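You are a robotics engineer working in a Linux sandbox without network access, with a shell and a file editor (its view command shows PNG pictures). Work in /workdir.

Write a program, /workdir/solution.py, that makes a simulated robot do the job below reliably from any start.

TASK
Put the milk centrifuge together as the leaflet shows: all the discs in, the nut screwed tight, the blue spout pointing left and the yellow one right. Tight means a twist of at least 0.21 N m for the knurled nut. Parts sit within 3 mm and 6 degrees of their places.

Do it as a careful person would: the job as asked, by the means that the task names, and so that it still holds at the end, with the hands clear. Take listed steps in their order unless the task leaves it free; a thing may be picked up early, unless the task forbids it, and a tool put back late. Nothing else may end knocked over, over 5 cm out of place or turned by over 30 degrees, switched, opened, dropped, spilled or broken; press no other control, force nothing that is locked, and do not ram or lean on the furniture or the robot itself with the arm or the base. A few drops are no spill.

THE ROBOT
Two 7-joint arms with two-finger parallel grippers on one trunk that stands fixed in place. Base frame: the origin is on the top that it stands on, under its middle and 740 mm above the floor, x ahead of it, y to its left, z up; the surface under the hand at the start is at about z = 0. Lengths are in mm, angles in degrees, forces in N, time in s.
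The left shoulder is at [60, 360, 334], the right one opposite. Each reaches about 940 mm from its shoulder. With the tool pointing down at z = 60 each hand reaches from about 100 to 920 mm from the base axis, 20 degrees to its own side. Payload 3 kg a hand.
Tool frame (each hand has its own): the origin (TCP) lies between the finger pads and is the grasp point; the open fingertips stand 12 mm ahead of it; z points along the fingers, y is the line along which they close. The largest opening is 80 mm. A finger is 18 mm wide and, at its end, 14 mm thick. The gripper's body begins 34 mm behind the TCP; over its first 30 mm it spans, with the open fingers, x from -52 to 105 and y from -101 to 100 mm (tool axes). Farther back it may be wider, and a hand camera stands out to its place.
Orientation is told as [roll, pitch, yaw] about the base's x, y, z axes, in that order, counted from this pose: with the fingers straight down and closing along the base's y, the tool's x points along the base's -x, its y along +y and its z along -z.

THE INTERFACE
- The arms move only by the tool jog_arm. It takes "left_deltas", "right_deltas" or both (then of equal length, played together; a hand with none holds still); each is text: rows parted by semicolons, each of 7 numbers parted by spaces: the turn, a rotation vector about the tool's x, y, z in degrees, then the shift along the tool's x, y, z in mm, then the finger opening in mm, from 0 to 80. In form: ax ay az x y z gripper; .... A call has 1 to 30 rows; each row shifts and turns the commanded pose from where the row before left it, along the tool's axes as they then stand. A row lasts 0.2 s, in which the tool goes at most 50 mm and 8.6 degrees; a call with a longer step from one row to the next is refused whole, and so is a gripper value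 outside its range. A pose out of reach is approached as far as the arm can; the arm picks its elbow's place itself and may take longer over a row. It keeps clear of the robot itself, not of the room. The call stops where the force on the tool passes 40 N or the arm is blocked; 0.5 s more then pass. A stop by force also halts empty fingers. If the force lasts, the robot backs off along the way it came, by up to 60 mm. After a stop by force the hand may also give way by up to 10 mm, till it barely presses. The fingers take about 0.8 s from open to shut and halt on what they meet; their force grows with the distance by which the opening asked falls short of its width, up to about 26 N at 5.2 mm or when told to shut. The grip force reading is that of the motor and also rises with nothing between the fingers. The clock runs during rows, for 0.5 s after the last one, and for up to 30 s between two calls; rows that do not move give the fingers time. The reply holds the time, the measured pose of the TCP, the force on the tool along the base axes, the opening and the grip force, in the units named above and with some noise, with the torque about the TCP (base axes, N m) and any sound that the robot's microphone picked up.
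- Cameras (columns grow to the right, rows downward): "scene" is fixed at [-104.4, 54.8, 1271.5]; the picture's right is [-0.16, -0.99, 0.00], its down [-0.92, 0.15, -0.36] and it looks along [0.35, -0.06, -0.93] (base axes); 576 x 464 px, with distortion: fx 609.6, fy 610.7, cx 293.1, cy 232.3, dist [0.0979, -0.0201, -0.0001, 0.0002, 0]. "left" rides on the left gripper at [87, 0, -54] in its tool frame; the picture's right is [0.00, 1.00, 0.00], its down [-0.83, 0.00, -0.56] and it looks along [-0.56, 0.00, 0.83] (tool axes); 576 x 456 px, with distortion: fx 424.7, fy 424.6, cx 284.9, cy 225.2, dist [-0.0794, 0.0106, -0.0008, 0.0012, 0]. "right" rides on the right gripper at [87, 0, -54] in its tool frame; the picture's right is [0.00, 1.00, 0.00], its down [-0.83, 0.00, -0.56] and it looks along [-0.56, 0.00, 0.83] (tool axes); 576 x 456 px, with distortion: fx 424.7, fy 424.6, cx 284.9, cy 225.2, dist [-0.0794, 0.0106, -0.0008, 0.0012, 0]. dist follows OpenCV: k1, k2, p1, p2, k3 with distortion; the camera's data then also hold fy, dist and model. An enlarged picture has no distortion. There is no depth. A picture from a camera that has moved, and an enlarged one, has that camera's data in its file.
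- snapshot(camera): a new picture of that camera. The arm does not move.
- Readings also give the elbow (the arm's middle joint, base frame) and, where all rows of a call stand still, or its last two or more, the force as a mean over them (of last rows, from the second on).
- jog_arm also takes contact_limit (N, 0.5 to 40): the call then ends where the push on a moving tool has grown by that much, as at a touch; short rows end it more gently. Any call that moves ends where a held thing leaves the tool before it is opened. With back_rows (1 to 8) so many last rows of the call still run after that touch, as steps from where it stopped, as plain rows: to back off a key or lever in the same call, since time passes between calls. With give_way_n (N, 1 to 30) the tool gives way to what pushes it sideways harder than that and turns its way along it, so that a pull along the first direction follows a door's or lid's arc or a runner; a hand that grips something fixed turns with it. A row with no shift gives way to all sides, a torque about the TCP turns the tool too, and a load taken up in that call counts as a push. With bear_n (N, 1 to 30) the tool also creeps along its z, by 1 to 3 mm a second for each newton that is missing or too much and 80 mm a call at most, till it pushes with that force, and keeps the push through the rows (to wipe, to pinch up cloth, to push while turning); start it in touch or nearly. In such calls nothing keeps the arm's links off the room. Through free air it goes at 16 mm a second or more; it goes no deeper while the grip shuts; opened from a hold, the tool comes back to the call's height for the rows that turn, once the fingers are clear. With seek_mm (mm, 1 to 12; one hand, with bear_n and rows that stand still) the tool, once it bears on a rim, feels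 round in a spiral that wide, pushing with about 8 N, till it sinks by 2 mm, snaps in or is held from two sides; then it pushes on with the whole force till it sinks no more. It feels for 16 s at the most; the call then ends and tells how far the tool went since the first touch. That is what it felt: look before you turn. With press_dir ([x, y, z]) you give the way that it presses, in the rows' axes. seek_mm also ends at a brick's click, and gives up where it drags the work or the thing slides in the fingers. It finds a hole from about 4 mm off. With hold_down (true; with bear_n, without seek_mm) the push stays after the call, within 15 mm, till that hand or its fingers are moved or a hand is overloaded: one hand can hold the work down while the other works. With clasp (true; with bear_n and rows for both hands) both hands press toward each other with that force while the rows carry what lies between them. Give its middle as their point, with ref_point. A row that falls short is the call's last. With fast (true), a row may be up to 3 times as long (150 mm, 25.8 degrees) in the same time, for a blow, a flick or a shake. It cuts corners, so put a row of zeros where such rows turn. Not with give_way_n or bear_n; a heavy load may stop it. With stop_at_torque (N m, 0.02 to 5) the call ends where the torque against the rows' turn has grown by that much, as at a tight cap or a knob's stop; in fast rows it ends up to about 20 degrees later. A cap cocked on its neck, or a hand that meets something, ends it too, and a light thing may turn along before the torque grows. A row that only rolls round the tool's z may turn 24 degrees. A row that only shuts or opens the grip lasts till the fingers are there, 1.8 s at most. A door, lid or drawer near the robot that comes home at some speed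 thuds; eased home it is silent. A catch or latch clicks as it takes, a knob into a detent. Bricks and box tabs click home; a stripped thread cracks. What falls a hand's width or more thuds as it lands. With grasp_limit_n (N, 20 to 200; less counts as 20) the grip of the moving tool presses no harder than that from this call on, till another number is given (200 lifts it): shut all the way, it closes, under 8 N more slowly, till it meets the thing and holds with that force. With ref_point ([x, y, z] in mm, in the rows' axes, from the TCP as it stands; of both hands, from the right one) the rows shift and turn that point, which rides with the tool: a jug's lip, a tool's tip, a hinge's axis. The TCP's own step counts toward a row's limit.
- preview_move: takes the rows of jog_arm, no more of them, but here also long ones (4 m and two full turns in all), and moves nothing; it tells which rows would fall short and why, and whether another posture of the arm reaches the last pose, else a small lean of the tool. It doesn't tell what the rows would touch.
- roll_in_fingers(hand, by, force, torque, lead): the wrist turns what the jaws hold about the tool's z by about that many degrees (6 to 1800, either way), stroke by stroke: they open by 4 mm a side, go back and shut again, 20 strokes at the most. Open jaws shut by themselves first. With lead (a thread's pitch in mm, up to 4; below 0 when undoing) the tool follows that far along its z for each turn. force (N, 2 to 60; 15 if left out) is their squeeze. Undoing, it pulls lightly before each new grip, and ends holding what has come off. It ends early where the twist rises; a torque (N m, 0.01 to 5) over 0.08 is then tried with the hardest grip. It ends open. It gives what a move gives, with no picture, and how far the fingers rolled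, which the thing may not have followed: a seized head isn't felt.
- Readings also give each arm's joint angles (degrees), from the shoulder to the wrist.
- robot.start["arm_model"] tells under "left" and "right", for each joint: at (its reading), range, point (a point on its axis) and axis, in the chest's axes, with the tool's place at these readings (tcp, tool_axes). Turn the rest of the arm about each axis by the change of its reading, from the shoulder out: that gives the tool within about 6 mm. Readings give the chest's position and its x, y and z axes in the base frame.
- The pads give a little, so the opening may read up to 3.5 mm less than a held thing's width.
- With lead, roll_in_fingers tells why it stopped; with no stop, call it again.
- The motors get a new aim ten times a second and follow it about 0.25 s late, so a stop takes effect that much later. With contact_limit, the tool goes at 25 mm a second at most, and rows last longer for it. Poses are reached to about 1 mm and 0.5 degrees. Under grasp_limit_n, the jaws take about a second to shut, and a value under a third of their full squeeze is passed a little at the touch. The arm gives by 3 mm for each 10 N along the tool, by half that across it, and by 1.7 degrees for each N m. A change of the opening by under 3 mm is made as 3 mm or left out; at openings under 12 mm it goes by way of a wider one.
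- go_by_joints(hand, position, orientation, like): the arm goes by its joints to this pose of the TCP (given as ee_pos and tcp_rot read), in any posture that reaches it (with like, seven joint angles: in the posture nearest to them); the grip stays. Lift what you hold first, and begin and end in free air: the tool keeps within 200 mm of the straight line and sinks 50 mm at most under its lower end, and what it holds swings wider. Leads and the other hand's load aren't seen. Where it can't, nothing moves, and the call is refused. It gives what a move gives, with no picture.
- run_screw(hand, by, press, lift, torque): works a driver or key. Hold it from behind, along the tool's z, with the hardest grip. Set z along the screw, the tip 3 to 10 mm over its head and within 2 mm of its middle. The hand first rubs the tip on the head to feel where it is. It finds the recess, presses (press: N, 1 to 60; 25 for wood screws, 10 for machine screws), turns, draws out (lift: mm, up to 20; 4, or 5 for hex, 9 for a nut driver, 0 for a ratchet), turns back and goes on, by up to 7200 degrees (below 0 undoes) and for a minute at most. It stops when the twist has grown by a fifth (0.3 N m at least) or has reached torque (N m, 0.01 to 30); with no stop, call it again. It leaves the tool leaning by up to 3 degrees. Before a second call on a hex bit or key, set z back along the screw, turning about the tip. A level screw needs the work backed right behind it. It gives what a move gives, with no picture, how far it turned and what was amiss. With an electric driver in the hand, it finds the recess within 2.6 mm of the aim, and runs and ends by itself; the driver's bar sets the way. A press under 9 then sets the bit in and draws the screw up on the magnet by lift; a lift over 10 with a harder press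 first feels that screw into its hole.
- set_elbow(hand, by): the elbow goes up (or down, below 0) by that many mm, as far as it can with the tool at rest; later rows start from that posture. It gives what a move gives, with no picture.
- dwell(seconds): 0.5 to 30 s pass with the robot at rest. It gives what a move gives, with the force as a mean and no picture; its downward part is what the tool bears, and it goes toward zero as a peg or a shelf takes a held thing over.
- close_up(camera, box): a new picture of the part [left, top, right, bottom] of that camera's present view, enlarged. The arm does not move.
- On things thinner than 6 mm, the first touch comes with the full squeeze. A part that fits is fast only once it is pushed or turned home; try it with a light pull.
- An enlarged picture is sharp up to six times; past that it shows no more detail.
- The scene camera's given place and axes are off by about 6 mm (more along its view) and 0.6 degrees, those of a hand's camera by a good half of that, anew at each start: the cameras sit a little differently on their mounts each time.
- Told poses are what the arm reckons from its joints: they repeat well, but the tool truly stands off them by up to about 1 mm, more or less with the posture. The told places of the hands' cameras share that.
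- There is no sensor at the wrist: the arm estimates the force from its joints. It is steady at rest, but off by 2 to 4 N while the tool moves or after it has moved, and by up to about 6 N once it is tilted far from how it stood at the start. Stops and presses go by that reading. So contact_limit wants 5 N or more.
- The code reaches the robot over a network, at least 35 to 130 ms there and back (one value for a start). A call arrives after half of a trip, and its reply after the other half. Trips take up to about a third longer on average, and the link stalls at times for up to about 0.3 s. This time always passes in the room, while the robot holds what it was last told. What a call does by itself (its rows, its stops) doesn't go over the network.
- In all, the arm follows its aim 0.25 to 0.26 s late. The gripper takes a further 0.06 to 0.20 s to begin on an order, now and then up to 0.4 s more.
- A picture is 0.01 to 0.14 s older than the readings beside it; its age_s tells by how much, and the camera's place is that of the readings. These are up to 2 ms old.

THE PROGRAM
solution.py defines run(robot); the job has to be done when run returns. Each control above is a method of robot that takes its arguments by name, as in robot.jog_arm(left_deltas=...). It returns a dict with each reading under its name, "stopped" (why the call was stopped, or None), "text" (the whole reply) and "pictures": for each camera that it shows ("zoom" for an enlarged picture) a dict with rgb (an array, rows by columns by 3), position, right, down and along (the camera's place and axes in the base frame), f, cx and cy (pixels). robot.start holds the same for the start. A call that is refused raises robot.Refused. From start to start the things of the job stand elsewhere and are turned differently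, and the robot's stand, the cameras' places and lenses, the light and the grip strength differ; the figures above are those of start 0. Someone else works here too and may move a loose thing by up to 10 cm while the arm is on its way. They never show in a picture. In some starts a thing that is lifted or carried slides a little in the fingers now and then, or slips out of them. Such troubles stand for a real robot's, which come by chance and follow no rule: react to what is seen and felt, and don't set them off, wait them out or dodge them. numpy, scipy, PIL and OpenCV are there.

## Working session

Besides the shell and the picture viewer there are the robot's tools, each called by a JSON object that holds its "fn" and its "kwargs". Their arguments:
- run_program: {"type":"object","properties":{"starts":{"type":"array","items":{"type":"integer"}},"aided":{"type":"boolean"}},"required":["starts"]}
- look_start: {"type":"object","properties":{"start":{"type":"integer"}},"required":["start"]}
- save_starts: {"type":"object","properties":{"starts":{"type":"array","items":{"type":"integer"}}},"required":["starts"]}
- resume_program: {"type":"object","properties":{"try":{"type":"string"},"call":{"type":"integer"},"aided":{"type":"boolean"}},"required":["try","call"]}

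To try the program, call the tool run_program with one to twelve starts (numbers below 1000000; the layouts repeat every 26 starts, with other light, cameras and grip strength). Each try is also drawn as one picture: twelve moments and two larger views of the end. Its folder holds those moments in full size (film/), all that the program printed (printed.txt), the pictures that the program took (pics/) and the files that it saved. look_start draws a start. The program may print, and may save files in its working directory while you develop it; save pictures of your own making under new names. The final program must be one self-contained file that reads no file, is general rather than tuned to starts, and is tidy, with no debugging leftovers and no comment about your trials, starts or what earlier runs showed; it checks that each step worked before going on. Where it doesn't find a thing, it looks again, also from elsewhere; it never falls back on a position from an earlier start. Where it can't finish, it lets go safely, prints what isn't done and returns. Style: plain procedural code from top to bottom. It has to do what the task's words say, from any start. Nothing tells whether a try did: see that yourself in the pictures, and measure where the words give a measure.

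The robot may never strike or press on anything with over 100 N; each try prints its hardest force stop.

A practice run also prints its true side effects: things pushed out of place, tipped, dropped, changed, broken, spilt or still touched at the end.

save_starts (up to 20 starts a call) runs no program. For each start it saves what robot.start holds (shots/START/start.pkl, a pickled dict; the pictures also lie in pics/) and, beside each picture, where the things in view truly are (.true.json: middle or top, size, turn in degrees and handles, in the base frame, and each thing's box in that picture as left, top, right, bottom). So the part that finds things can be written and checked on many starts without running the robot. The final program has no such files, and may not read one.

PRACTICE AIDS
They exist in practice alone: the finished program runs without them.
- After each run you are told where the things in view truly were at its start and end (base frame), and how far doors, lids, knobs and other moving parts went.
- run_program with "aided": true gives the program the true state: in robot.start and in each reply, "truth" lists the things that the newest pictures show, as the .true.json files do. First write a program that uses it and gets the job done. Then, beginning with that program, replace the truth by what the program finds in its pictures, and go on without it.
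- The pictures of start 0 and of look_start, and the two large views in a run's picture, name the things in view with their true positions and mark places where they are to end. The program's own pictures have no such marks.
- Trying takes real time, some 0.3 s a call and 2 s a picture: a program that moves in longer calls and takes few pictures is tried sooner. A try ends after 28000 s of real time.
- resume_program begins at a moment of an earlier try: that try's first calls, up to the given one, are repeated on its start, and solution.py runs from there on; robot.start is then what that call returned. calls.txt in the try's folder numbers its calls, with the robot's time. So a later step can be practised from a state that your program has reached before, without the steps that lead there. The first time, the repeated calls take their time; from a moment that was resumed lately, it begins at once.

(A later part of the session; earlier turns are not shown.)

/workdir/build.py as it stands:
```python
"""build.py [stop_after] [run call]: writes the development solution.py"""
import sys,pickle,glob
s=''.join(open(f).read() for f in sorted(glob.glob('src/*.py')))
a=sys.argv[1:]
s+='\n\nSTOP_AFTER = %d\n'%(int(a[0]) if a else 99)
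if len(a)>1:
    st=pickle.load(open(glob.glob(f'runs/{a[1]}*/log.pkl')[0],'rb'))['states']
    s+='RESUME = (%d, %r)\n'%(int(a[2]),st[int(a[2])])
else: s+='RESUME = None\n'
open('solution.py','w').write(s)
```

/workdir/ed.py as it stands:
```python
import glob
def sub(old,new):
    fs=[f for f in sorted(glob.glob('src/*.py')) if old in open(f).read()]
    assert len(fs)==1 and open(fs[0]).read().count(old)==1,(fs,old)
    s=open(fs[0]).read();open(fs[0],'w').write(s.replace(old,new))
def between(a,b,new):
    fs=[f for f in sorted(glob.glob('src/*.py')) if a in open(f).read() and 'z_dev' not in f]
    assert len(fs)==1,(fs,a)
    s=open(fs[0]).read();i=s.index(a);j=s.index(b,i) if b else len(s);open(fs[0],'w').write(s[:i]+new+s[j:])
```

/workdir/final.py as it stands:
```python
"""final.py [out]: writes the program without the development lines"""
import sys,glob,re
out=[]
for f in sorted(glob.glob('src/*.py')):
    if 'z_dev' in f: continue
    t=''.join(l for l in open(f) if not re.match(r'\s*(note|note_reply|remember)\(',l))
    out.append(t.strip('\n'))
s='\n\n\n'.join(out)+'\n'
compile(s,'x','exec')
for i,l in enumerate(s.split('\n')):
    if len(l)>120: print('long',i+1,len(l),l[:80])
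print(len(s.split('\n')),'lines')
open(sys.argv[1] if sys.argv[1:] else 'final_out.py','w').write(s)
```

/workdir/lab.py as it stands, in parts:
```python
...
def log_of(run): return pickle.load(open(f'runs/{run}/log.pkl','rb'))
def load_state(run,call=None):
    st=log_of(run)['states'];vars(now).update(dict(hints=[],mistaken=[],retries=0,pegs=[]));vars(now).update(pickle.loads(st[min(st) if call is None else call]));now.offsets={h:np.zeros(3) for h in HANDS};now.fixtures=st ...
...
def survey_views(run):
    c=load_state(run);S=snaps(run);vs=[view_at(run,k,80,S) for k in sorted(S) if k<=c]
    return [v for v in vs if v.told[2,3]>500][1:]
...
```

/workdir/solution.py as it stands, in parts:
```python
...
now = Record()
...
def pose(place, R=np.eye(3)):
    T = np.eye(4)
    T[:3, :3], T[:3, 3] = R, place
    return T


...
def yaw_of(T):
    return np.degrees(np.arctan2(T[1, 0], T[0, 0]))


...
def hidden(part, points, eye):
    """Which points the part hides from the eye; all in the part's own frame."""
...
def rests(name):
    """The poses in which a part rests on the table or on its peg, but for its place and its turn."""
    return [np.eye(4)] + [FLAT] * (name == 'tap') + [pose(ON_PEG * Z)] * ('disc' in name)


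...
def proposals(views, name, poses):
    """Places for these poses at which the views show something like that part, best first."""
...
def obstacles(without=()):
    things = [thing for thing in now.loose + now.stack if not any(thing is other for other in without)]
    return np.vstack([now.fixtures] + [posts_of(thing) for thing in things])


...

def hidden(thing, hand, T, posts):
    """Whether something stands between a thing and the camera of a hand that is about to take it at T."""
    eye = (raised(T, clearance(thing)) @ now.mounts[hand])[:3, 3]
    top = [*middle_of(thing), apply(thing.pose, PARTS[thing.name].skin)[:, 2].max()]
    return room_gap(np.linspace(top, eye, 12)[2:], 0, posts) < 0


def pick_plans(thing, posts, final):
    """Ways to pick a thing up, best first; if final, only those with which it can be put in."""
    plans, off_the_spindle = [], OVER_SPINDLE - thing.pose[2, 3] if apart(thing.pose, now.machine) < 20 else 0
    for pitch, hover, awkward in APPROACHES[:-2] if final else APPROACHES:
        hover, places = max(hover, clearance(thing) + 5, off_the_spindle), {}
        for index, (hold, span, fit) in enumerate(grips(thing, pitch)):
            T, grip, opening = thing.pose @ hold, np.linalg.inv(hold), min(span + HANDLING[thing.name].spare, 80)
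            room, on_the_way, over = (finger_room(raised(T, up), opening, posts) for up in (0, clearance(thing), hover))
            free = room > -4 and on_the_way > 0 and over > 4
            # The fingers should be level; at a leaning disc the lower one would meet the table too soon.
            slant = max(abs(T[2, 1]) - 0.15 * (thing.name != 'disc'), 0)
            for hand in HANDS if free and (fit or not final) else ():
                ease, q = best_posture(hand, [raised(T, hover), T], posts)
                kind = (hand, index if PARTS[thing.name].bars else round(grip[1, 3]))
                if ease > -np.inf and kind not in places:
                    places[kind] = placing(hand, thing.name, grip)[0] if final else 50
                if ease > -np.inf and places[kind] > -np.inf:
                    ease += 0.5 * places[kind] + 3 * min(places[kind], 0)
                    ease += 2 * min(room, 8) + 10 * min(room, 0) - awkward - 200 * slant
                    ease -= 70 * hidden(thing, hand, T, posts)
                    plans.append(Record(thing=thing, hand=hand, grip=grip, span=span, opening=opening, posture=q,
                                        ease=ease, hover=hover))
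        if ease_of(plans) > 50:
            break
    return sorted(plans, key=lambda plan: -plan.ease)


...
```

{"fn": "run_program", "kwargs": {"starts": [167,169,147,148,149,124,125]}}

```text
start 167: the program crashed; ended at 8 s after 5 calls; force stops 0; side effects: none; picture: runs/053_start167/film.png
truly, at the start (base frame, mm): bowl base middle [424.0, 50.0, 28.0], turned 77.0 degrees; rubber ring middle [519.0, 527.0, 4.0], turned 16.0 degrees; feed cone middle [553.0, 129.0, 24.0], turned 66.0 degrees; cone disc middle [264.0, 481.0, 25.0], turned -87.0 degrees; cone disc middle [268.0, 399.0, 25.0], turned -87.0 degrees; cone disc middle [272.0, 317.0, 25.0], turned -87.0 degrees; cone disc middle [299.0, 194.0, 14.0], turned -166.0 degrees; cone disc middle [346.0, 485.0, 25.0], turned -87.0 degrees; cone disc middle [350.0, 403.0, 25.0], turned -87.0 degrees; cone disc middle [353.0, 321.0, 25.0], turned -87.0 degrees; brass top disc middle [448.0, 167.0, 11.0], turned -88.0 degrees; bowl hood middle [533.0, 398.0, 26.0], turned 58.0 degrees; skim milk spout middle [248.0, -54.0, 26.0], turned -45.0 degrees; cream spout middle [231.0, -258.0, 19.0], turned -76.0 degrees; float chamber middle [408.0, -107.0, 21.0], turned -88.0 degrees; red float middle [610.0, -249.0, 8.0], turned -79.0 degrees
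truly, at the end (base frame, mm): bowl base middle [424.0, 50.0, 28.0], turned 77.0 degrees; feed cone middle [553.0, 129.0, 24.0], turned 66.0 degrees; cone disc middle [264.0, 481.0, 25.0], turned -87.0 degrees; cone disc middle [268.0, 399.0, 25.0], turned -87.0 degrees; cone disc middle [272.0, 317.0, 25.0], turned -87.0 degrees; cone disc middle [299.0, 194.0, 14.0], turned -166.0 degrees; cone disc middle [350.0, 403.0, 25.0], turned -87.0 degrees; cone disc middle [353.0, 321.0, 25.0], turned -87.0 degrees; brass top disc middle [448.0, 167.0, 11.0], turned -88.0 degrees; skim milk spout middle [248.0, -54.0, 26.0], turned -45.0 degrees; cream spout middle [231.0, -258.0, 19.0], turned -76.0 degrees; float chamber middle [408.0, -107.0, 21.0], turned -88.0 degrees; red float middle [610.0, -249.0, 8.0], turned -79.0 degrees; milk bowl middle [570.0, -398.0, 36.0], turned 66.0 degrees; tap plug middle [528.0, -220.0, 41.0], turned 38.0 degrees; knurled nut middle [251.0, -417.0, 7.0], turned -43.0 degrees
Traceback (most recent call last):
  File "solution.py", line 2160, in run
    undone = do_the_job()
  File "solution.py", line 2146, in do_the_job
    if not persist(survey):
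           ~~~~~~~^^^^^^^^
  File "solution.py", line 2114, in persist
    step(*arguments)
    ~~~~^^^^^^^^^^^^
  File "solution.py", line 1151, in survey
    now.machine = find_machine()
                  ~~~~~~~~~~~~^^
  File "solution.py", line 1050, in find_machine
    for T in proposals([view], 'machine', rests('machine'))[:3]:
             ~~~~~~~~~^^^^^^^^^^^^^^^^^^^^^^^^^^^^^^^^^^^^^
  File "solution.py", line 732, in proposals
    points, directions = outline(part, apply(np.linalg.inv(T), (0.1, 0, 450)))
                         ~~~~~~~^^^^^^^^^^^^^^^^^^^^^^^^^^^^^^^^^^^^^^^^^^^^^^
  File "solution.py", line 240, in outline
    seen = ~hidden(part, points, eye)
            ~~~~~~^^^^^^^^^^^^^^^^^^^
TypeError: hidden() missing 1 required positional argument: 'posts'

start 169: the program crashed; ended at 7 s after 5 calls; force stops 0; side effects: none; picture: runs/053_start169/film.png
truly, at the start (base frame, mm): bowl base middle [453.0, 220.0, 28.0], turned -81.0 degrees; rubber ring middle [541.0, 398.0, 4.0], turned -2.0 degrees; feed cone middle [453.0, 408.0, 24.0], turned 79.0 degrees; cone disc middle [202.0, 490.0, 11.0], turned -40.0 degrees; cone disc middle [247.0, 363.0, 25.0], turned -82.0 degrees; cone disc middle [258.0, 282.0, 25.0], turned -82.0 degrees; cone disc middle [282.0, 142.0, 11.0], turned 112.0 degrees; cone disc middle [370.0, 500.0, 11.0], turned 99.0 degrees; cone disc middle [329.0, 374.0, 25.0], turned -82.0 degrees; cone disc middle [340.0, 293.0, 25.0], turned -82.0 degrees; brass top disc middle [350.0, 212.0, 29.0], turned -82.0 degrees; bowl hood middle [647.0, 436.0, 26.0], turned -14.0 degrees; skim milk spout middle [204.0, -193.0, 26.0], turned 42.0 degrees; cream spout middle [256.0, -406.0, 19.0], turned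 -32.0 degrees; float chamber middle [475.0, 53.0, 21.0], turned 0.0 degrees; red float middle [412.0, -149.0, 8.0], turned 77.0 degrees
truly, at the end (base frame, mm): bowl base middle [453.0, 220.0, 28.0], turned -81.0 degrees; feed cone middle [453.0, 408.0, 24.0], turned 79.0 degrees; cone disc middle [247.0, 363.0, 25.0], turned -82.0 degrees; cone disc middle [258.0, 282.0, 25.0], turned -82.0 degrees; cone disc middle [282.0, 142.0, 11.0], turned 112.0 degrees; cone disc middle [329.0, 374.0, 25.0], turned -82.0 degrees; cone disc middle [340.0, 293.0, 25.0], turned -82.0 degrees; brass top disc middle [350.0, 212.0, 29.0], turned -82.0 degrees; skim milk spout middle [204.0, -193.0, 26.0], turned 42.0 degrees; cream spout middle [256.0, -406.0, 19.0], turned -32.0 degrees; float chamber middle [475.0, 53.0, 21.0], turned 0.0 degrees; red float middle [412.0, -149.0, 8.0], turned 77.0 degrees; milk bowl middle [595.0, -399.0, 36.0], turned -71.0 degrees; tap plug middle [401.0, -266.0, 41.0], turned 147.0 degrees
Traceback (most recent call last):
  File "solution.py", line 2160, in run
    undone = do_the_job()
  File "solution.py", line 2146, in do_the_job
    if not persist(survey):
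           ~~~~~~~^^^^^^^^
  File "solution.py", line 2114, in persist
    step(*arguments)
    ~~~~^^^^^^^^^^^^
  File "solution.py", line 1151, in survey
    now.machine = find_machine()
                  ~~~~~~~~~~~~^^
  File "solution.py", line 1050, in find_machine
    for T in proposals([view], 'machine', rests('machine'))[:3]:
             ~~~~~~~~~^^^^^^^^^^^^^^^^^^^^^^^^^^^^^^^^^^^^^
  File "solution.py", line 732, in proposals
    points, directions = outline(part, apply(np.linalg.inv(T), (0.1, 0, 450)))
                         ~~~~~~~^^^^^^^^^^^^^^^^^^^^^^^^^^^^^^^^^^^^^^^^^^^^^^
  File "solution.py", line 240, in outline
    seen = ~hidden(part, points, eye)
            ~~~~~~^^^^^^^^^^^^^^^^^^^
TypeError: hidden() missing 1 required positional argument: 'posts'

start 147: the program crashed; ended at 8 s after 5 calls; force stops 0; side effects: none; picture: runs/053_start147/film.png
truly, at the start (base frame, mm): bowl base middle [517.0, 155.0, 28.0], turned -73.0 degrees; rubber ring middle [345.0, 635.0, 4.0], turned -13.0 degrees; feed cone middle [236.0, 336.0, 24.0], turned 93.0 degrees; cone disc middle [194.0, 488.0, 7.0], turned 180.0 degrees; cone disc middle [333.0, 429.0, 25.0], turned -92.0 degrees; cone disc middle [330.0, 348.0, 25.0], turned -92.0 degrees; cone disc middle [328.0, 266.0, 25.0], turned -92.0 degrees; cone disc middle [417.0, 509.0, 25.0], turned -92.0 degrees; cone disc middle [415.0, 427.0, 25.0], turned -92.0 degrees; cone disc middle [412.0, 345.0, 25.0], turned -92.0 degrees; brass top disc middle [410.0, 263.0, 29.0], turned -92.0 degrees; bowl hood middle [551.0, 403.0, 26.0], turned -42.0 degrees; skim milk spout middle [237.0, -62.0, 26.0], turned 114.0 degrees; cream spout middle [200.0, -324.0, 19.0],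 turned -103.0 degrees; float chamber middle [435.0, -84.0, 21.0], turned 177.0 degrees; red float middle [279.0, -478.0, 8.0], turned 69.0 degrees
truly, at the end (base frame, mm): bowl base middle [517.0, 155.0, 28.0], turned -73.0 degrees; rubber ring middle [345.0, 635.0, 4.0], turned -13.0 degrees; feed cone middle [236.0, 336.0, 24.0], turned 93.0 degrees; cone disc middle [333.0, 429.0, 25.0], turned -92.0 degrees; cone disc middle [330.0, 348.0, 25.0], turned -92.0 degrees; cone disc middle [328.0, 266.0, 25.0], turned -92.0 degrees; cone disc middle [412.0, 345.0, 25.0], turned -92.0 degrees; brass top disc middle [410.0, 263.0, 29.0], turned -92.0 degrees; skim milk spout middle [237.0, -62.0, 26.0], turned 114.0 degrees; cream spout middle [200.0, -324.0, 19.0], turned -103.0 degrees; float chamber middle [435.0, -84.0, 21.0], turned 177.0 degrees; red float middle [279.0, -478.0, 8.0], turned 69.0 degrees; milk bowl middle [629.0, -268.0, 36.0], turned 84.0 degrees; tap plug middle [298.0, -248.0, 41.0], turned 113.0 degrees; knurled nut middle [481.0, -344.0, 7.0], turned 68.0 degrees
Traceback (most recent call last):
  File "solution.py", line 2160, in run
    undone = do_the_job()
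  File "solution.py", line 2146, in do_the_job
    if not persist(survey):
           ~~~~~~~^^^^^^^^
  File "solution.py", line 2114, in persist
    step(*arguments)
    ~~~~^^^^^^^^^^^^
  File "solution.py", line 1151, in survey
    now.machine = find_machine()
                  ~~~~~~~~~~~~^^
  File "solution.py", line 1050, in find_machine
    for T in proposals([view], 'machine', rests('machine'))[:3]:
             ~~~~~~~~~^^^^^^^^^^^^^^^^^^^^^^^^^^^^^^^^^^^^^
  File "solution.py", line 732, in proposals
    points, directions = outline(part, apply(np.linalg.inv(T), (0.1, 0, 450)))
                         ~~~~~~~^^^^^^^^^^^^^^^^^^^^^^^^^^^^^^^^^^^^^^^^^^^^^^
  File "solution.py", line 240, in outline
    seen = ~hidden(part, points, eye)
            ~~~~~~^^^^^^^^^^^^^^^^^^^
TypeError: hidden() missing 1 required positional argument: 'posts'

start 148: the program crashed; ended at 6 s after 5 calls; force stops 0; side effects: none; picture: runs/053_start148/film.png
truly, at the start (base frame, mm): bowl base middle [518.0, -66.0, 28.0], turned -32.0 degrees; rubber ring middle [607.0, 144.0, 4.0], turned -145.0 degrees; feed cone middle [535.0, -203.0, 24.0], turned 173.0 degrees; cone disc middle [144.0, 215.0, 7.0], turned -105.0 degrees; cone disc middle [169.0, 77.0, 11.0], turned 35.0 degrees; cone disc middle [185.0, -40.0, 12.0], turned -64.0 degrees; cone disc middle [248.0, -126.0, 12.0], turned 78.0 degrees; cone disc middle [300.0, 181.0, 25.0], turned -85.0 degrees; cone disc middle [307.0, 99.0, 25.0], turned -85.0 degrees; cone disc middle [314.0, 17.0, 25.0], turned -85.0 degrees; brass top disc middle [321.0, -64.0, 29.0], turned -85.0 degrees; bowl hood middle [388.0, 314.0, 26.0], turned 88.0 degrees; skim milk spout middle [241.0, -373.0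, 26.0], turned -10.0 degrees; cream spout middle [174.0, -637.0, 19.0], turned 61.0 degrees; float chamber middle [432.0, -368.0, 21.0], turned -120.0 degrees; red float middle [573.0, -513.0, 8.0], turned 67.0 degrees
truly, at the end (base frame, mm): bowl base middle [518.0, -66.0, 28.0], turned -32.0 degrees; feed cone middle [535.0, -203.0, 24.0], turned 173.0 degrees; cone disc middle [144.0, 215.0, 7.0], turned -105.0 degrees; cone disc middle [169.0, 77.0, 11.0], turned 35.0 degrees; cone disc middle [185.0, -40.0, 12.0], turned -64.0 degrees; cone disc middle [248.0, -126.0, 12.0], turned 78.0 degrees; cone disc middle [300.0, 181.0, 25.0], turned -85.0 degrees; cone disc middle [307.0, 99.0, 25.0], turned -85.0 degrees; cone disc middle [314.0, 17.0, 25.0], turned -85.0 degrees; brass top disc middle [321.0, -64.0, 29.0], turned -85.0 degrees; bowl hood middle [388.0, 314.0, 26.0], turned 88.0 degrees; skim milk spout middle [241.0, -373.0, 26.0], turned -10.0 degrees; cream spout middle [174.0, -637.0, 19.0], turned 61.0 degrees; float chamber middle [432.0, -368.0, 21.0], turned -120.0 degrees; red float middle [573.0, -513.0, 8.0], turned 67.0 degrees; milk bowl middle [442.0, -542.0, 36.0], turned -4.0 degrees
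Traceback (most recent call last):
  File "solution.py", line 2160, in run
    undone = do_the_job()
  File "solution.py", line 2146, in do_the_job
    if not persist(survey):
           ~~~~~~~^^^^^^^^
  File "solution.py", line 2114, in persist
    step(*arguments)
    ~~~~^^^^^^^^^^^^
  File "solution.py", line 1151, in survey
    now.machine = find_machine()
                  ~~~~~~~~~~~~^^
  File "solution.py", line 1050, in find_machine
    for T in proposals([view], 'machine', rests('machine'))[:3]:
             ~~~~~~~~~^^^^^^^^^^^^^^^^^^^^^^^^^^^^^^^^^^^^^
  File "solution.py", line 732, in proposals
    points, directions = outline(part, apply(np.linalg.inv(T), (0.1, 0, 450)))
                         ~~~~~~~^^^^^^^^^^^^^^^^^^^^^^^^^^^^^^^^^^^^^^^^^^^^^^
  File "solution.py", line 240, in outline
    seen = ~hidden(part, points, eye)
            ~~~~~~^^^^^^^^^^^^^^^^^^^
TypeError: hidden() missing 1 required positional argument: 'posts'

start 149: the program crashed; ended at 6 s after 5 calls; force stops 0; side effects: none; picture: runs/053_start149/film.png
truly, at the start (base frame, mm): bowl base middle [546.0, 81.0, 28.0], turned -103.0 degrees; rubber ring middle [639.0, 324.0, 4.0], turned 11.0 degrees; feed cone middle [639.0, 145.0, 24.0], turned -87.0 degrees; cone disc middle [219.0, 272.0, 7.0], turned -18.0 degrees; cone disc middle [352.0, 235.0, 25.0], turned -90.0 degrees; cone disc middle [352.0, 153.0, 25.0], turned -90.0 degrees; cone disc middle [352.0, 71.0, 25.0], turned -90.0 degrees; cone disc middle [434.0, 318.0, 25.0], turned -90.0 degrees; cone disc middle [434.0, 236.0, 25.0], turned -90.0 degrees; cone disc middle [434.0, 154.0, 25.0], turned -90.0 degrees; brass top disc middle [434.0, 72.0, 29.0], turned -90.0 degrees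; bowl hood middle [334.0, 436.0, 26.0], turned 180.0 degrees; cream spout middle [236.0, -428.0, 19.0], turned 175.0 degrees; float chamber middle [482.0, -58.0, 21.0], turned -6.0 degrees; red float middle [466.0, -625.0, 8.0], turned 81.0 degrees; milk bowl middle [460.0, -430.0, 36.0], turned -90.0 degrees
truly, at the end (base frame, mm): bowl base middle [546.0, 81.0, 28.0], turned -103.0 degrees; rubber ring middle [639.0, 324.0, 4.0], turned 11.0 degrees; feed cone middle [639.0, 145.0, 24.0], turned -87.0 degrees; cone disc middle [219.0, 272.0, 7.0], turned -18.0 degrees; cone disc middle [352.0, 235.0, 25.0], turned -90.0 degrees; cone disc middle [352.0, 153.0, 25.0], turned -90.0 degrees; cone disc middle [352.0, 71.0, 25.0], turned -90.0 degrees; cone disc middle [434.0, 318.0, 25.0], turned -90.0 degrees; cone disc middle [434.0, 236.0, 25.0], turned -90.0 degrees; cone disc middle [434.0, 154.0, 25.0], turned -90.0 degrees; brass top disc middle [434.0, 72.0, 29.0], turned -90.0 degrees; bowl hood middle [334.0, 436.0, 26.0], turned 180.0 degrees; skim milk spout middle [122.0, -191.0, 26.0], turned -11.0 degrees; cream spout middle [236.0, -428.0, 19.0], turned 175.0 degrees; float chamber middle [482.0, -58.0, 21.0], turned -6.0 degrees; red float middle [466.0, -625.0, 8.0], turned 81.0 degrees
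Traceback (most recent call last):
  File "solution.py", line 2160, in run
    undone = do_the_job()
  File "solution.py", line 2146, in do_the_job
    if not persist(survey):
           ~~~~~~~^^^^^^^^
  File "solution.py", line 2114, in persist
    step(*arguments)
    ~~~~^^^^^^^^^^^^
  File "solution.py", line 1151, in survey
    now.machine = find_machine()
                  ~~~~~~~~~~~~^^
  File "solution.py", line 1050, in find_machine
    for T in proposals([view], 'machine', rests('machine'))[:3]:
             ~~~~~~~~~^^^^^^^^^^^^^^^^^^^^^^^^^^^^^^^^^^^^^
  File "solution.py", line 732, in proposals
    points, directions = outline(part, apply(np.linalg.inv(T), (0.1, 0, 450)))
                         ~~~~~~~^^^^^^^^^^^^^^^^^^^^^^^^^^^^^^^^^^^^^^^^^^^^^^
  File "solution.py", line 240, in outline
    seen = ~hidden(part, points, eye)
            ~~~~~~^^^^^^^^^^^^^^^^^^^
TypeError: hidden() missing 1 required positional argument: 'posts'

start 124: the program crashed; ended at 6 s after 5 calls; force stops 0; side effects: none; picture: runs/053_start124/film.png
truly, at the start (base frame, mm): bowl base middle [541.0, 250.0, 28.0], turned -140.0 degrees; rubber ring middle [641.0, 434.0, 4.0], turned -62.0 degrees; feed cone middle [426.0, 31.0, 24.0], turned -180.0 degrees; cone disc middle [318.0, 510.0, 7.0], turned 109.0 degrees; cone disc middle [314.0, 298.0, 25.0], turned -86.0 degrees; cone disc middle [319.0, 216.0, 25.0], turned -86.0 degrees; cone disc middle [325.0, 134.0, 25.0], turned -86.0 degrees; cone disc middle [390.0, 385.0, 25.0], turned -86.0 degrees; cone disc middle [396.0, 303.0, 25.0], turned -86.0 degrees; cone disc middle [401.0, 221.0, 25.0], turned -86.0 degrees; brass top disc middle [407.0, 140.0, 29.0], turned -86.0 degrees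; bowl hood middle [165.0, 191.0, 26.0], turned 60.0 degrees; skim milk spout middle [264.0, -265.0, 26.0], turned -77.0 degrees; cream spout middle [186.0, -484.0, 19.0], turned 164.0 degrees; float chamber middle [439.0, -79.0, 21.0], turned 160.0 degrees; milk bowl middle [521.0, -356.0, 36.0], turned 46.0 degrees
truly, at the end (base frame, mm): bowl base middle [541.0, 250.0, 28.0], turned -140.0 degrees; rubber ring middle [641.0, 434.0, 4.0], turned -62.0 degrees; feed cone middle [426.0, 31.0, 24.0], turned -180.0 degrees; cone disc middle [314.0, 298.0, 25.0], turned -86.0 degrees; cone disc middle [319.0, 216.0, 25.0], turned -86.0 degrees; cone disc middle [325.0, 134.0, 25.0], turned -86.0 degrees; cone disc middle [390.0, 385.0, 25.0], turned -86.0 degrees; cone disc middle [396.0, 303.0, 25.0], turned -86.0 degrees; cone disc middle [401.0, 221.0, 25.0], turned -86.0 degrees; brass top disc middle [407.0, 140.0, 29.0], turned -86.0 degrees; bowl hood middle [165.0, 191.0, 26.0], turned 60.0 degrees; skim milk spout middle [264.0, -265.0, 26.0], turned -77.0 degrees; cream spout middle [186.0, -484.0, 19.0], turned 164.0 degrees; float chamber middle [439.0, -79.0, 21.0], turned 160.0 degrees; red float middle [636.0, -518.0, 8.0], turned -7.0 degrees; milk bowl middle [521.0, -356.0, 36.0], turned 46.0 degrees
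Traceback (most recent call last):
  File "solution.py", line 2160, in run
    undone = do_the_job()
  File "solution.py", line 2146, in do_the_job
    if not persist(survey):
           ~~~~~~~^^^^^^^^
  File "solution.py", line 2114, in persist
    step(*arguments)
    ~~~~^^^^^^^^^^^^
  File "solution.py", line 1151, in survey
    now.machine = find_machine()
                  ~~~~~~~~~~~~^^
  File "solution.py", line 1050, in find_machine
    for T in proposals([view], 'machine', rests('machine'))[:3]:
             ~~~~~~~~~^^^^^^^^^^^^^^^^^^^^^^^^^^^^^^^^^^^^^
  File "solution.py", line 732, in proposals
    points, directions = outline(part, apply(np.linalg.inv(T), (0.1, 0, 450)))
                         ~~~~~~~^^^^^^^^^^^^^^^^^^^^^^^^^^^^^^^^^^^^^^^^^^^^^^
  File "solution.py", line 240, in outline
    seen = ~hidden(part, points, eye)
            ~~~~~~^^^^^^^^^^^^^^^^^^^
TypeError: hidden() missing 1 required positional argument: 'posts'

start 125: the program crashed; ended at 8 s after 5 calls; force stops 0; side effects: none; picture: runs/053_start125/film.png
truly, at the start (base frame, mm): bowl base middle [523.0, 228.0, 28.0], turned -2.0 degrees; rubber ring middle [472.0, 618.0, 4.0], turned -49.0 degrees; feed cone middle [638.0, 337.0, 24.0], turned 30.0 degrees; cone disc middle [235.0, 483.0, 11.0], turned 16.0 degrees; cone disc middle [251.0, 356.0, 25.0], turned -103.0 degrees; cone disc middle [233.0, 276.0, 25.0], turned -103.0 degrees; cone disc middle [216.0, 196.0, 25.0], turned -103.0 degrees; cone disc middle [349.0, 418.0, 25.0], turned -103.0 degrees; cone disc middle [331.0, 338.0, 25.0], turned -103.0 degrees; cone disc middle [313.0, 258.0, 25.0], turned -103.0 degrees; brass top disc middle [296.0, 178.0, 29.0], turned -103.0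 degrees; bowl hood middle [501.0, 360.0, 26.0], turned -105.0 degrees; skim milk spout middle [383.0, -156.0, 26.0], turned -175.0 degrees; cream spout middle [243.0, -311.0, 19.0], turned 169.0 degrees; float chamber middle [511.0, 1.0, 21.0], turned 100.0 degrees; red float middle [564.0, -451.0, 8.0], turned -63.0 degrees
truly, at the end (base frame, mm): bowl base middle [523.0, 228.0, 28.0], turned -2.0 degrees; cone disc middle [235.0, 483.0, 11.0], turned 16.0 degrees; cone disc middle [251.0, 356.0, 25.0], turned -103.0 degrees; cone disc middle [233.0, 276.0, 25.0], turned -103.0 degrees; cone disc middle [216.0, 196.0, 25.0], turned -103.0 degrees; cone disc middle [349.0, 418.0, 25.0], turned -103.0 degrees; cone disc middle [331.0, 338.0, 25.0], turned -103.0 degrees; cone disc middle [313.0, 258.0, 25.0], turned -103.0 degrees; brass top disc middle [296.0, 178.0, 29.0], turned -103.0 degrees; bowl hood middle [501.0, 360.0, 26.0], turned -105.0 degrees; skim milk spout middle [383.0, -156.0, 26.0], turned -175.0 degrees; cream spout middle [243.0, -311.0, 19.0], turned 169.0 degrees; float chamber middle [511.0, 1.0, 21.0], turned 100.0 degrees; red float middle [564.0, -451.0, 8.0], turned -63.0 degrees; milk bowl middle [580.0, -304.0, 36.0], turned -2.0 degrees; tap plug middle [403.0, -350.0, 41.0], turned -23.0 degrees
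Traceback (most recent call last):
  File "solution.py", line 2160, in run
    undone = do_the_job()
  File "solution.py", line 2146, in do_the_job
    if not persist(survey):
           ~~~~~~~^^^^^^^^
  File "solution.py", line 2114, in persist
    step(*arguments)
    ~~~~^^^^^^^^^^^^
  File "solution.py", line 1151, in survey
    now.machine = find_machine()
                  ~~~~~~~~~~~~^^
  File "solution.py", line 1050, in find_machine
    for T in proposals([view], 'machine', rests('machine'))[:3]:
             ~~~~~~~~~^^^^^^^^^^^^^^^^^^^^^^^^^^^^^^^^^^^^^
  File "solution.py", line 732, in proposals
    points, directions = outline(part, apply(np.linalg.inv(T), (0.1, 0, 450)))
                         ~~~~~~~^^^^^^^^^^^^^^^^^^^^^^^^^^^^^^^^^^^^^^^^^^^^^^
  File "solution.py", line 240, in outline
    seen = ~hidden(part, points, eye)
            ~~~~~~^^^^^^^^^^^^^^^^^^^
TypeError: hidden() missing 1 required positional argument: 'posts'
```

```bash
cd /workdir && python3 - <<'E'
from ed import *
sub("def hidden(thing, hand, T, posts):","def out_of_sight(thing, hand, T, posts):")
sub("70 * hidden(thing, hand, T, posts)","70 * out_of_sight(thing, hand, T, posts)")
E
python3 build.py; rm -rf src_053; cp -r src src_053; python3 final.py solution.py; cp solution.py final_054.py; diff final_052.py solution.py
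python3 - <<'E'
import ast,collections,runpy,builtins
t=ast.parse(open('solution.py').read());g=runpy.run_path('solution.py')
names=[n.name for n in t.body if isinstance(n,(ast.FunctionDef,ast.ClassDef))]+[x.id for n in t.body if isinstance(n,ast.Assign) for a in n.targets for x in ast.walk(a) if isinstance(x,ast.Name) and isinstance(x.ctx,ast.Store)]
print('dups',[k for k,v in collections.Counter(names).items() if v>1])
stored={x.id for x in ast.walk(t) if isinstance(x,ast.Name) and isinstance(x.ctx,ast.Store)}|{a.arg for x in ast.walk(t) if isinstance(x,ast.arguments) for a in x.args+[y for y in (x.vararg,x.kwarg) if y]}|{x.name for x in ast.walk(t) if isinstance(x,(ast.FunctionDef,ast.ExceptHandler))}
print('undefined',{x.id for x in ast.walk(t) if isinstance(x,ast.Name)}-stored-set(g)-set(dir(builtins)))
from lab import *
run='048_start117';vs=survey_views(run)
print('proposals',[T[:2,3] for T in proposals(vs[:2],'hood',rests('hood'))[:1]])
load_state(run,sorted(log_of(run)['states'])[12])
now.loose=[Record(name='tank',pose=pose((595,-399,0))),Record(name='nut',pose=pose((543,-493,0)))];nut=now.loose[-1]
print([(p.hand,round(yaw_of(np.linalg.inv(p.grip))),round(p.ease)) for p in pick_plans(nut,obstacles([nut]),False)[:4]])
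E
```

```text
2167 lines
1407a1408,1414
> def out_of_sight(thing, hand, T, posts):
>     """Whether something stands between a thing and the camera of a hand that is about to take it at T."""
>     eye = (raised(T, clearance(thing)) @ now.mounts[hand])[:3, 3]
>     top = [*middle_of(thing), apply(thing.pose, PARTS[thing.name].skin)[:, 2].max()]
>     return room_gap(np.linspace(top, eye, 12)[2:], 0, posts) < 0
> 
> 
1426a1434
>                     ease -= 70 * out_of_sight(thing, hand, T, posts)
2007c2015
<     if askew > 2.5 + 0.3 * now.retries:
---
>     if askew > min(2.5 + 0.3 * now.retries, 5):
2102c2110
<     for now.retries in range(9):
---
>     for now.retries in range(16):
dups []
undefined set()
proposals [array([646., 436.])]
[('right', 90, 81), ('right', 30, 77), ('right', 75, 17), ('right', 60, 17)]
```

{"fn": "run_program", "kwargs": {"starts": [193,195,173,174,175,150,151,152]}}

```text
start 193: the program ran to its end; ended at 2665 s after 1373 calls; force stops 0; side effects: none; picture: runs/054_start193/film.png
truly, at the start (base frame, mm): bowl base middle [424.0, 50.0, 28.0], turned 77.0 degrees; rubber ring middle [519.0, 527.0, 4.0], turned 16.0 degrees; feed cone middle [553.0, 128.0, 24.0], turned 66.0 degrees; cone disc middle [264.0, 481.0, 25.0], turned -87.0 degrees; cone disc middle [268.0, 399.0, 25.0], turned -87.0 degrees; cone disc middle [272.0, 317.0, 25.0], turned -87.0 degrees; cone disc middle [299.0, 194.0, 14.0], turned -166.0 degrees; cone disc middle [346.0, 485.0, 25.0], turned -87.0 degrees; cone disc middle [350.0, 403.0, 25.0], turned -87.0 degrees; cone disc middle [354.0, 321.0, 25.0], turned -87.0 degrees; brass top disc middle [448.0, 167.0, 11.0], turned -88.0 degrees; bowl hood middle [533.0, 397.0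, 26.0], turned 58.0 degrees; skim milk spout middle [248.0, -54.0, 26.0], turned -45.0 degrees; cream spout middle [231.0, -258.0, 19.0], turned -76.0 degrees; float chamber middle [408.0, -108.0, 21.0], turned -88.0 degrees; red float middle [610.0, -249.0, 8.0], turned -79.0 degrees
truly, at the end (base frame, mm): bowl base middle [310.0, 100.0, 110.0], turned 79.0 degrees; rubber ring middle [310.0, 100.0, 92.0], turned -42.0 degrees; feed cone middle [310.0, 101.0, 116.0], turned 60.0 degrees; cone disc middle [310.0, 101.0, 109.0], turned 91.0 degrees; cone disc middle [272.0, 317.0, 25.0], turned -87.0 degrees; cone disc middle [571.0, -128.0, 12.0], turned -174.0 degrees; cone disc middle [342.0, 193.0, 12.0], turned -45.0 degrees; cone disc middle [310.0, 101.0, 113.0], turned -87.0 degrees; brass top disc middle [448.0, 167.0, 11.0], turned -88.0 degrees; bowl hood middle [533.0, 397.0, 26.0], turned 58.0 degrees; skim milk spout middle [248.0, -54.0, 26.0], turned -45.0 degrees; cream spout middle [231.0, -258.0, 19.0], turned -76.0 degrees; float chamber middle [408.0, -108.0, 21.0], turned -88.0 degrees; red float middle [610.0, -249.0, 8.0], turned -79.0 degrees; milk bowl middle [569.0, -398.0, 36.0], turned 66.0 degrees; tap plug middle [528.0, -221.0, 41.0], turned 38.0 degrees
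Setback: the cone does not come up.
Setback: the cone is not where it was.
Setback: the cone is not where it was.
Setback: the cone is not where it was.
Setback: the cone is not where it was.
Setback: the cone is not where it was.
Setback: the disc is not where it was.
Setback: the left arm was stopped on its way: stopped (left hand): the held thing left the tool; the commanded pose is now the measured one.
Setback: the disc is not where it was.
Setback: the disc is not where it was.
Setback: the disc is not where it was.
Setback: the disc is not where it was.
Setback: the left arm was stopped on its way: stopped (left hand): the held thing left the tool; the commanded pose is now the measured one.
Setback: the disc is not where it was.
Setback: the disc is not where it was.
Setback: the disc is not where it was.
Setback: the disc is not where it was.
Setback: the disc is not where it was.
Setback: the disc is not where it was.
Setback: the disc is not where it was.
Setback: the disc is not where it was.
Setback: the disc is not where it was.
Setback: the disc is not where it was.
Setback: the disc is not where it was.
Not done: disc, disc, disc, brass disc, hood, nut, blue spout, yellow spout, chamber, float, tank, tap, pressing the tap home, centring the tank.

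start 195: the program ran to its end; ended at 1277 s after 974 calls; force stops 0; side effects: none; picture: runs/054_start195/film.png
truly, at the start (base frame, mm): bowl base middle [453.0, 220.0, 28.0], turned -81.0 degrees; rubber ring middle [541.0, 398.0, 4.0], turned -2.0 degrees; feed cone middle [453.0, 408.0, 24.0], turned 79.0 degrees; cone disc middle [202.0, 490.0, 11.0], turned -40.0 degrees; cone disc middle [247.0, 363.0, 25.0], turned -82.0 degrees; cone disc middle [258.0, 282.0, 25.0], turned -82.0 degrees; cone disc middle [282.0, 142.0, 11.0], turned 112.0 degrees; cone disc middle [370.0, 500.0, 11.0], turned 99.0 degrees; cone disc middle [329.0, 374.0, 25.0], turned -82.0 degrees; cone disc middle [340.0, 293.0, 25.0], turned -82.0 degrees; brass top disc middle [350.0, 212.0, 29.0], turned -82.0 degrees; bowl hood middle [647.0, 436.0, 26.0], turned -14.0 degrees; skim milk spout middle [204.0, -193.0, 26.0], turned 42.0 degrees; cream spout middle [256.0, -406.0, 19.0], turned -32.0 degrees; float chamber middle [475.0, 53.0, 21.0], turned 0.0 degrees; milk bowl middle [595.0, -399.0, 36.0], turned -71.0 degrees
truly, at the end (base frame, mm): skim milk spout middle [309.0, 28.0, 98.0], turned -90.0 degrees; cream spout middle [310.0, -28.0, 137.0], turned -90.0 degrees; milk bowl middle [310.0, 0.0, 222.0], turned -70.0 degrees; tap plug middle [311.0, -1.0, 237.0], turned 90.0 degrees
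Setback: the brass disc does not come up.
Setback: the right arm was stopped on its way: stopped (right hand): the held thing left the tool; the commanded pose is now the measured one.
The centrifuge is put together.

start 173: the program ran to its end; ended at 1161 s after 882 calls; force stops 0; side effects: none; picture: runs/054_start173/film.png
truly, at the start (base frame, mm): bowl base middle [517.0, 155.0, 28.0], turned -73.0 degrees; rubber ring middle [345.0, 635.0, 4.0], turned -13.0 degrees; feed cone middle [236.0, 336.0, 24.0], turned 93.0 degrees; cone disc middle [194.0, 488.0, 7.0], turned 180.0 degrees; cone disc middle [333.0, 429.0, 25.0], turned -92.0 degrees; cone disc middle [330.0, 348.0, 25.0], turned -92.0 degrees; cone disc middle [328.0, 266.0, 25.0], turned -92.0 degrees; cone disc middle [417.0, 509.0, 25.0], turned -92.0 degrees; cone disc middle [415.0, 427.0, 25.0], turned -92.0 degrees; cone disc middle [412.0, 345.0, 25.0], turned -92.0 degrees; brass top disc middle [410.0, 263.0, 29.0], turned -92.0 degrees; bowl hood middle [551.0, 403.0, 26.0], turned -42.0 degrees; skim milk spout middle [237.0, -62.0, 26.0], turned 114.0 degrees; cream spout middle [200.0, -324.0, 19.0], turned -103.0 degrees; float chamber middle [435.0, -84.0, 21.0], turned 177.0 degrees; red float middle [279.0, -478.0, 8.0], turned 69.0 degrees
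truly, at the end (base frame, mm): skim milk spout middle [310.0, 128.0, 98.0], turned -90.0 degrees; cream spout middle [309.0, 72.0, 137.0], turned -91.0 degrees; float chamber middle [309.0, 101.0, 171.0], turned 175.0 degrees; milk bowl middle [310.0, 100.0, 222.0], turned 173.0 degrees; tap plug middle [310.0, 99.0, 237.0], turned 90.0 degrees
Setback: the base is not where it was.
The centrifuge is put together.

start 174: the program ran to its end; ended at 1377 s after 1000 calls; force stops 0; side effects: none; picture: runs/054_start174/film.png
truly, at the start (base frame, mm): bowl base middle [518.0, -66.0, 28.0], turned -32.0 degrees; rubber ring middle [607.0, 144.0, 4.0], turned -145.0 degrees; feed cone middle [535.0, -203.0, 24.0], turned 173.0 degrees; cone disc middle [144.0, 215.0, 7.0], turned -105.0 degrees; cone disc middle [169.0, 77.0, 11.0], turned 35.0 degrees; cone disc middle [185.0, -40.0, 12.0], turned -64.0 degrees; cone disc middle [248.0, -126.0, 12.0], turned 78.0 degrees; cone disc middle [300.0, 181.0, 25.0], turned -85.0 degrees; cone disc middle [307.0, 99.0, 25.0], turned -85.0 degrees; cone disc middle [314.0, 17.0, 25.0], turned -85.0 degrees; brass top disc middle [321.0, -64.0, 29.0], turned -85.0 degrees; bowl hood middle [388.0, 314.0, 26.0], turned 88.0 degrees; skim milk spout middle [241.0, -373.0, 26.0], turned -10.0 degrees; cream spout middle [174.0, -637.0, 19.0], turned 61.0 degrees; float chamber middle [432.0, -368.0, 21.0], turned -120.0 degrees; red float middle [573.0, -513.0, 8.0], turned 67.0 degrees
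truly, at the end (base frame, mm): skim milk spout middle [311.0, -172.0, 98.0], turned -90.0 degrees; cream spout middle [309.0, -228.0, 137.0], turned -91.0 degrees; float chamber middle [310.0, -201.0, 171.0], turned -148.0 degrees; milk bowl middle [310.0, -201.0, 222.0], turned -2.0 degrees; tap plug middle [310.0, -201.0, 237.0], turned -90.0 degrees
The centrifuge is put together.

start 175: the program ran to its end; ended at 1404 s after 1033 calls; force stops 0; side effects: none; picture: runs/054_start175/film.png
truly, at the start (base frame, mm): bowl base middle [546.0, 81.0, 28.0], turned -103.0 degrees; rubber ring middle [639.0, 324.0, 4.0], turned 11.0 degrees; feed cone middle [639.0, 146.0, 24.0], turned -87.0 degrees; cone disc middle [219.0, 272.0, 7.0], turned -18.0 degrees; cone disc middle [352.0, 235.0, 25.0], turned -90.0 degrees; cone disc middle [352.0, 153.0, 25.0], turned -90.0 degrees; cone disc middle [352.0, 71.0, 25.0], turned -90.0 degrees; cone disc middle [433.0, 318.0, 25.0], turned -90.0 degrees; cone disc middle [434.0, 236.0, 25.0], turned -90.0 degrees; cone disc middle [434.0, 154.0, 25.0], turned -90.0 degrees; brass top disc middle [434.0, 72.0, 29.0], turned -90.0 degrees; bowl hood middle [334.0, 436.0, 26.0], turned 180.0 degrees; skim milk spout middle [122.0, -191.0, 26.0], turned -11.0 degrees; cream spout middle [236.0, -428.0, 19.0], turned 175.0 degrees; float chamber middle [483.0, -58.0, 21.0], turned -6.0 degrees; red float middle [467.0, -625.0, 8.0], turned 81.0 degrees
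truly, at the end (base frame, mm): 
Setback: the left arm was stopped on its way: stopped (left hand): the held thing left the tool; the commanded pose is now the measured one.
Setback: the blue spout points 3 degrees off.
Setback: the yellow spout points 4 degrees off.
The centrifuge is put together.

start 150: the program ran to its end; ended at 1309 s after 954 calls; force stops 0; side effects: none; picture: runs/054_start150/film.png
truly, at the start (base frame, mm): bowl base middle [541.0, 250.0, 28.0], turned -140.0 degrees; rubber ring middle [641.0, 435.0, 4.0], turned -62.0 degrees; feed cone middle [426.0, 31.0, 24.0], turned -180.0 degrees; cone disc middle [318.0, 510.0, 7.0], turned 109.0 degrees; cone disc middle [314.0, 298.0, 25.0], turned -86.0 degrees; cone disc middle [319.0, 216.0, 25.0], turned -86.0 degrees; cone disc middle [325.0, 134.0, 25.0], turned -86.0 degrees; cone disc middle [390.0, 385.0, 25.0], turned -86.0 degrees; cone disc middle [396.0, 303.0, 25.0], turned -86.0 degrees; cone disc middle [401.0, 222.0, 25.0], turned -86.0 degrees; brass top disc middle [407.0, 140.0, 29.0], turned -86.0 degrees; bowl hood middle [165.0, 191.0, 26.0], turned 60.0 degrees; skim milk spout middle [264.0, -265.0, 26.0], turned -77.0 degrees; cream spout middle [186.0, -484.0, 19.0], turned 164.0 degrees; float chamber middle [439.0, -79.0, 21.0], turned 160.0 degrees; red float middle [636.0, -518.0, 8.0], turned -7.0 degrees
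truly, at the end (base frame, mm): skim milk spout middle [311.0, 29.0, 98.0], turned -90.0 degrees; cream spout middle [309.0, -27.0, 137.0], turned -89.0 degrees; float chamber middle [310.0, 0.0, 171.0], turned 159.0 degrees; milk bowl middle [310.0, 0.0, 222.0], turned 78.0 degrees; tap plug middle [310.0, 0.0, 237.0], turned 91.0 degrees
Setback: the right arm finds no way.
Setback: the yellow spout points 7 degrees off.
The centrifuge is put together.

start 151: the program ran to its end; ended at 1156 s after 846 calls; force stops 0; side effects: none; picture: runs/054_start151/film.png
truly, at the start (base frame, mm): bowl base middle [523.0, 228.0, 28.0], turned -2.0 degrees; rubber ring middle [472.0, 619.0, 4.0], turned -49.0 degrees; feed cone middle [637.0, 337.0, 24.0], turned 30.0 degrees; cone disc middle [235.0, 483.0, 11.0], turned 16.0 degrees; cone disc middle [251.0, 356.0, 25.0], turned -102.0 degrees; cone disc middle [233.0, 276.0, 25.0], turned -102.0 degrees; cone disc middle [216.0, 196.0, 25.0], turned -102.0 degrees; cone disc middle [349.0, 418.0, 25.0], turned -102.0 degrees; cone disc middle [331.0, 338.0, 25.0], turned -102.0 degrees; cone disc middle [313.0, 258.0, 25.0], turned -102.0 degrees; brass top disc middle [296.0, 178.0, 29.0], turned -102.0 degrees; bowl hood middle [501.0, 360.0, 26.0], turned -105.0 degrees; skim milk spout middle [383.0, -156.0, 26.0], turned -175.0 degrees; cream spout middle [243.0, -310.0, 19.0], turned 169.0 degrees; float chamber middle [511.0, 1.0, 21.0], turned 100.0 degrees; milk bowl middle [580.0, -304.0, 36.0], turned -2.0 degrees
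truly, at the end (base frame, mm): skim milk spout middle [309.0, 79.0, 98.0], turned -90.0 degrees; cream spout middle [310.0, 23.0, 137.0], turned -90.0 degrees; milk bowl middle [310.0, 50.0, 222.0], turned 57.0 degrees; tap plug middle [311.0, 49.0, 237.0], turned -91.0 degrees
Setback: the hood is not where it was.
The centrifuge is put together.

start 152: the program ran to its end; ended at 1238 s after 945 calls; force stops 0; side effects: none; picture: runs/054_start152/film.png
truly, at the start (base frame, mm): bowl base middle [172.0, 35.0, 28.0], turned -148.0 degrees; rubber ring middle [486.0, 151.0, 4.0], turned 140.0 degrees; feed cone middle [378.0, 497.0, 24.0], turned 86.0 degrees; cone disc middle [209.0, 387.0, 12.0], turned -22.0 degrees; cone disc middle [265.0, 303.0, 25.0], turned -88.0 degrees; cone disc middle [268.0, 221.0, 25.0], turned -88.0 degrees; cone disc middle [270.0, 139.0, 25.0], turned -88.0 degrees; cone disc middle [345.0, 387.0, 25.0], turned -88.0 degrees; cone disc middle [347.0, 305.0, 25.0], turned -88.0 degrees; cone disc middle [349.0, 223.0, 25.0], turned -88.0 degrees; brass top disc middle [375.0, 79.0, 15.0], turned 180.0 degrees; bowl hood middle [620.0, 224.0, 26.0], turned -124.0 degrees; skim milk spout middle [210.0, -143.0, 26.0], turned -165.0 degrees; cream spout middle [379.0, -324.0, 19.0], turned 64.0 degrees; float chamber middle [412.0, -124.0, 21.0], turned -152.0 degrees; milk bowl middle [554.0, -389.0, 36.0], turned -3.0 degrees
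truly, at the end (base frame, mm): bowl base middle [309.0, 0.0, 110.0], turned 180.0 degrees; bowl hood middle [310.0, 0.0, 122.0], turned -155.0 degrees; skim milk spout middle [310.0, 27.0, 98.0], turned -91.0 degrees; cream spout middle [309.0, -28.0, 137.0], turned -90.0 degrees; float chamber middle [309.0, 1.0, 171.0], turned -152.0 degrees; milk bowl middle [309.0, 0.0, 222.0], turned -33.0 degrees; tap plug middle [309.0, 1.0, 237.0], turned -90.0 degrees; knurled nut middle [310.0, 0.0, 155.0], turned 49.0 degrees
Setback: the left arm was stopped on its way: stopped (left hand): the held thing left the tool; the commanded pose is now the measured one.
Setback: the left arm was stopped on its way: stopped (left hand): the held thing left the tool; the commanded pose is now the measured one.
Setback: the nut does not come up.
Setback: the yellow spout points 5 degrees off.
The centrifuge is put together.
```

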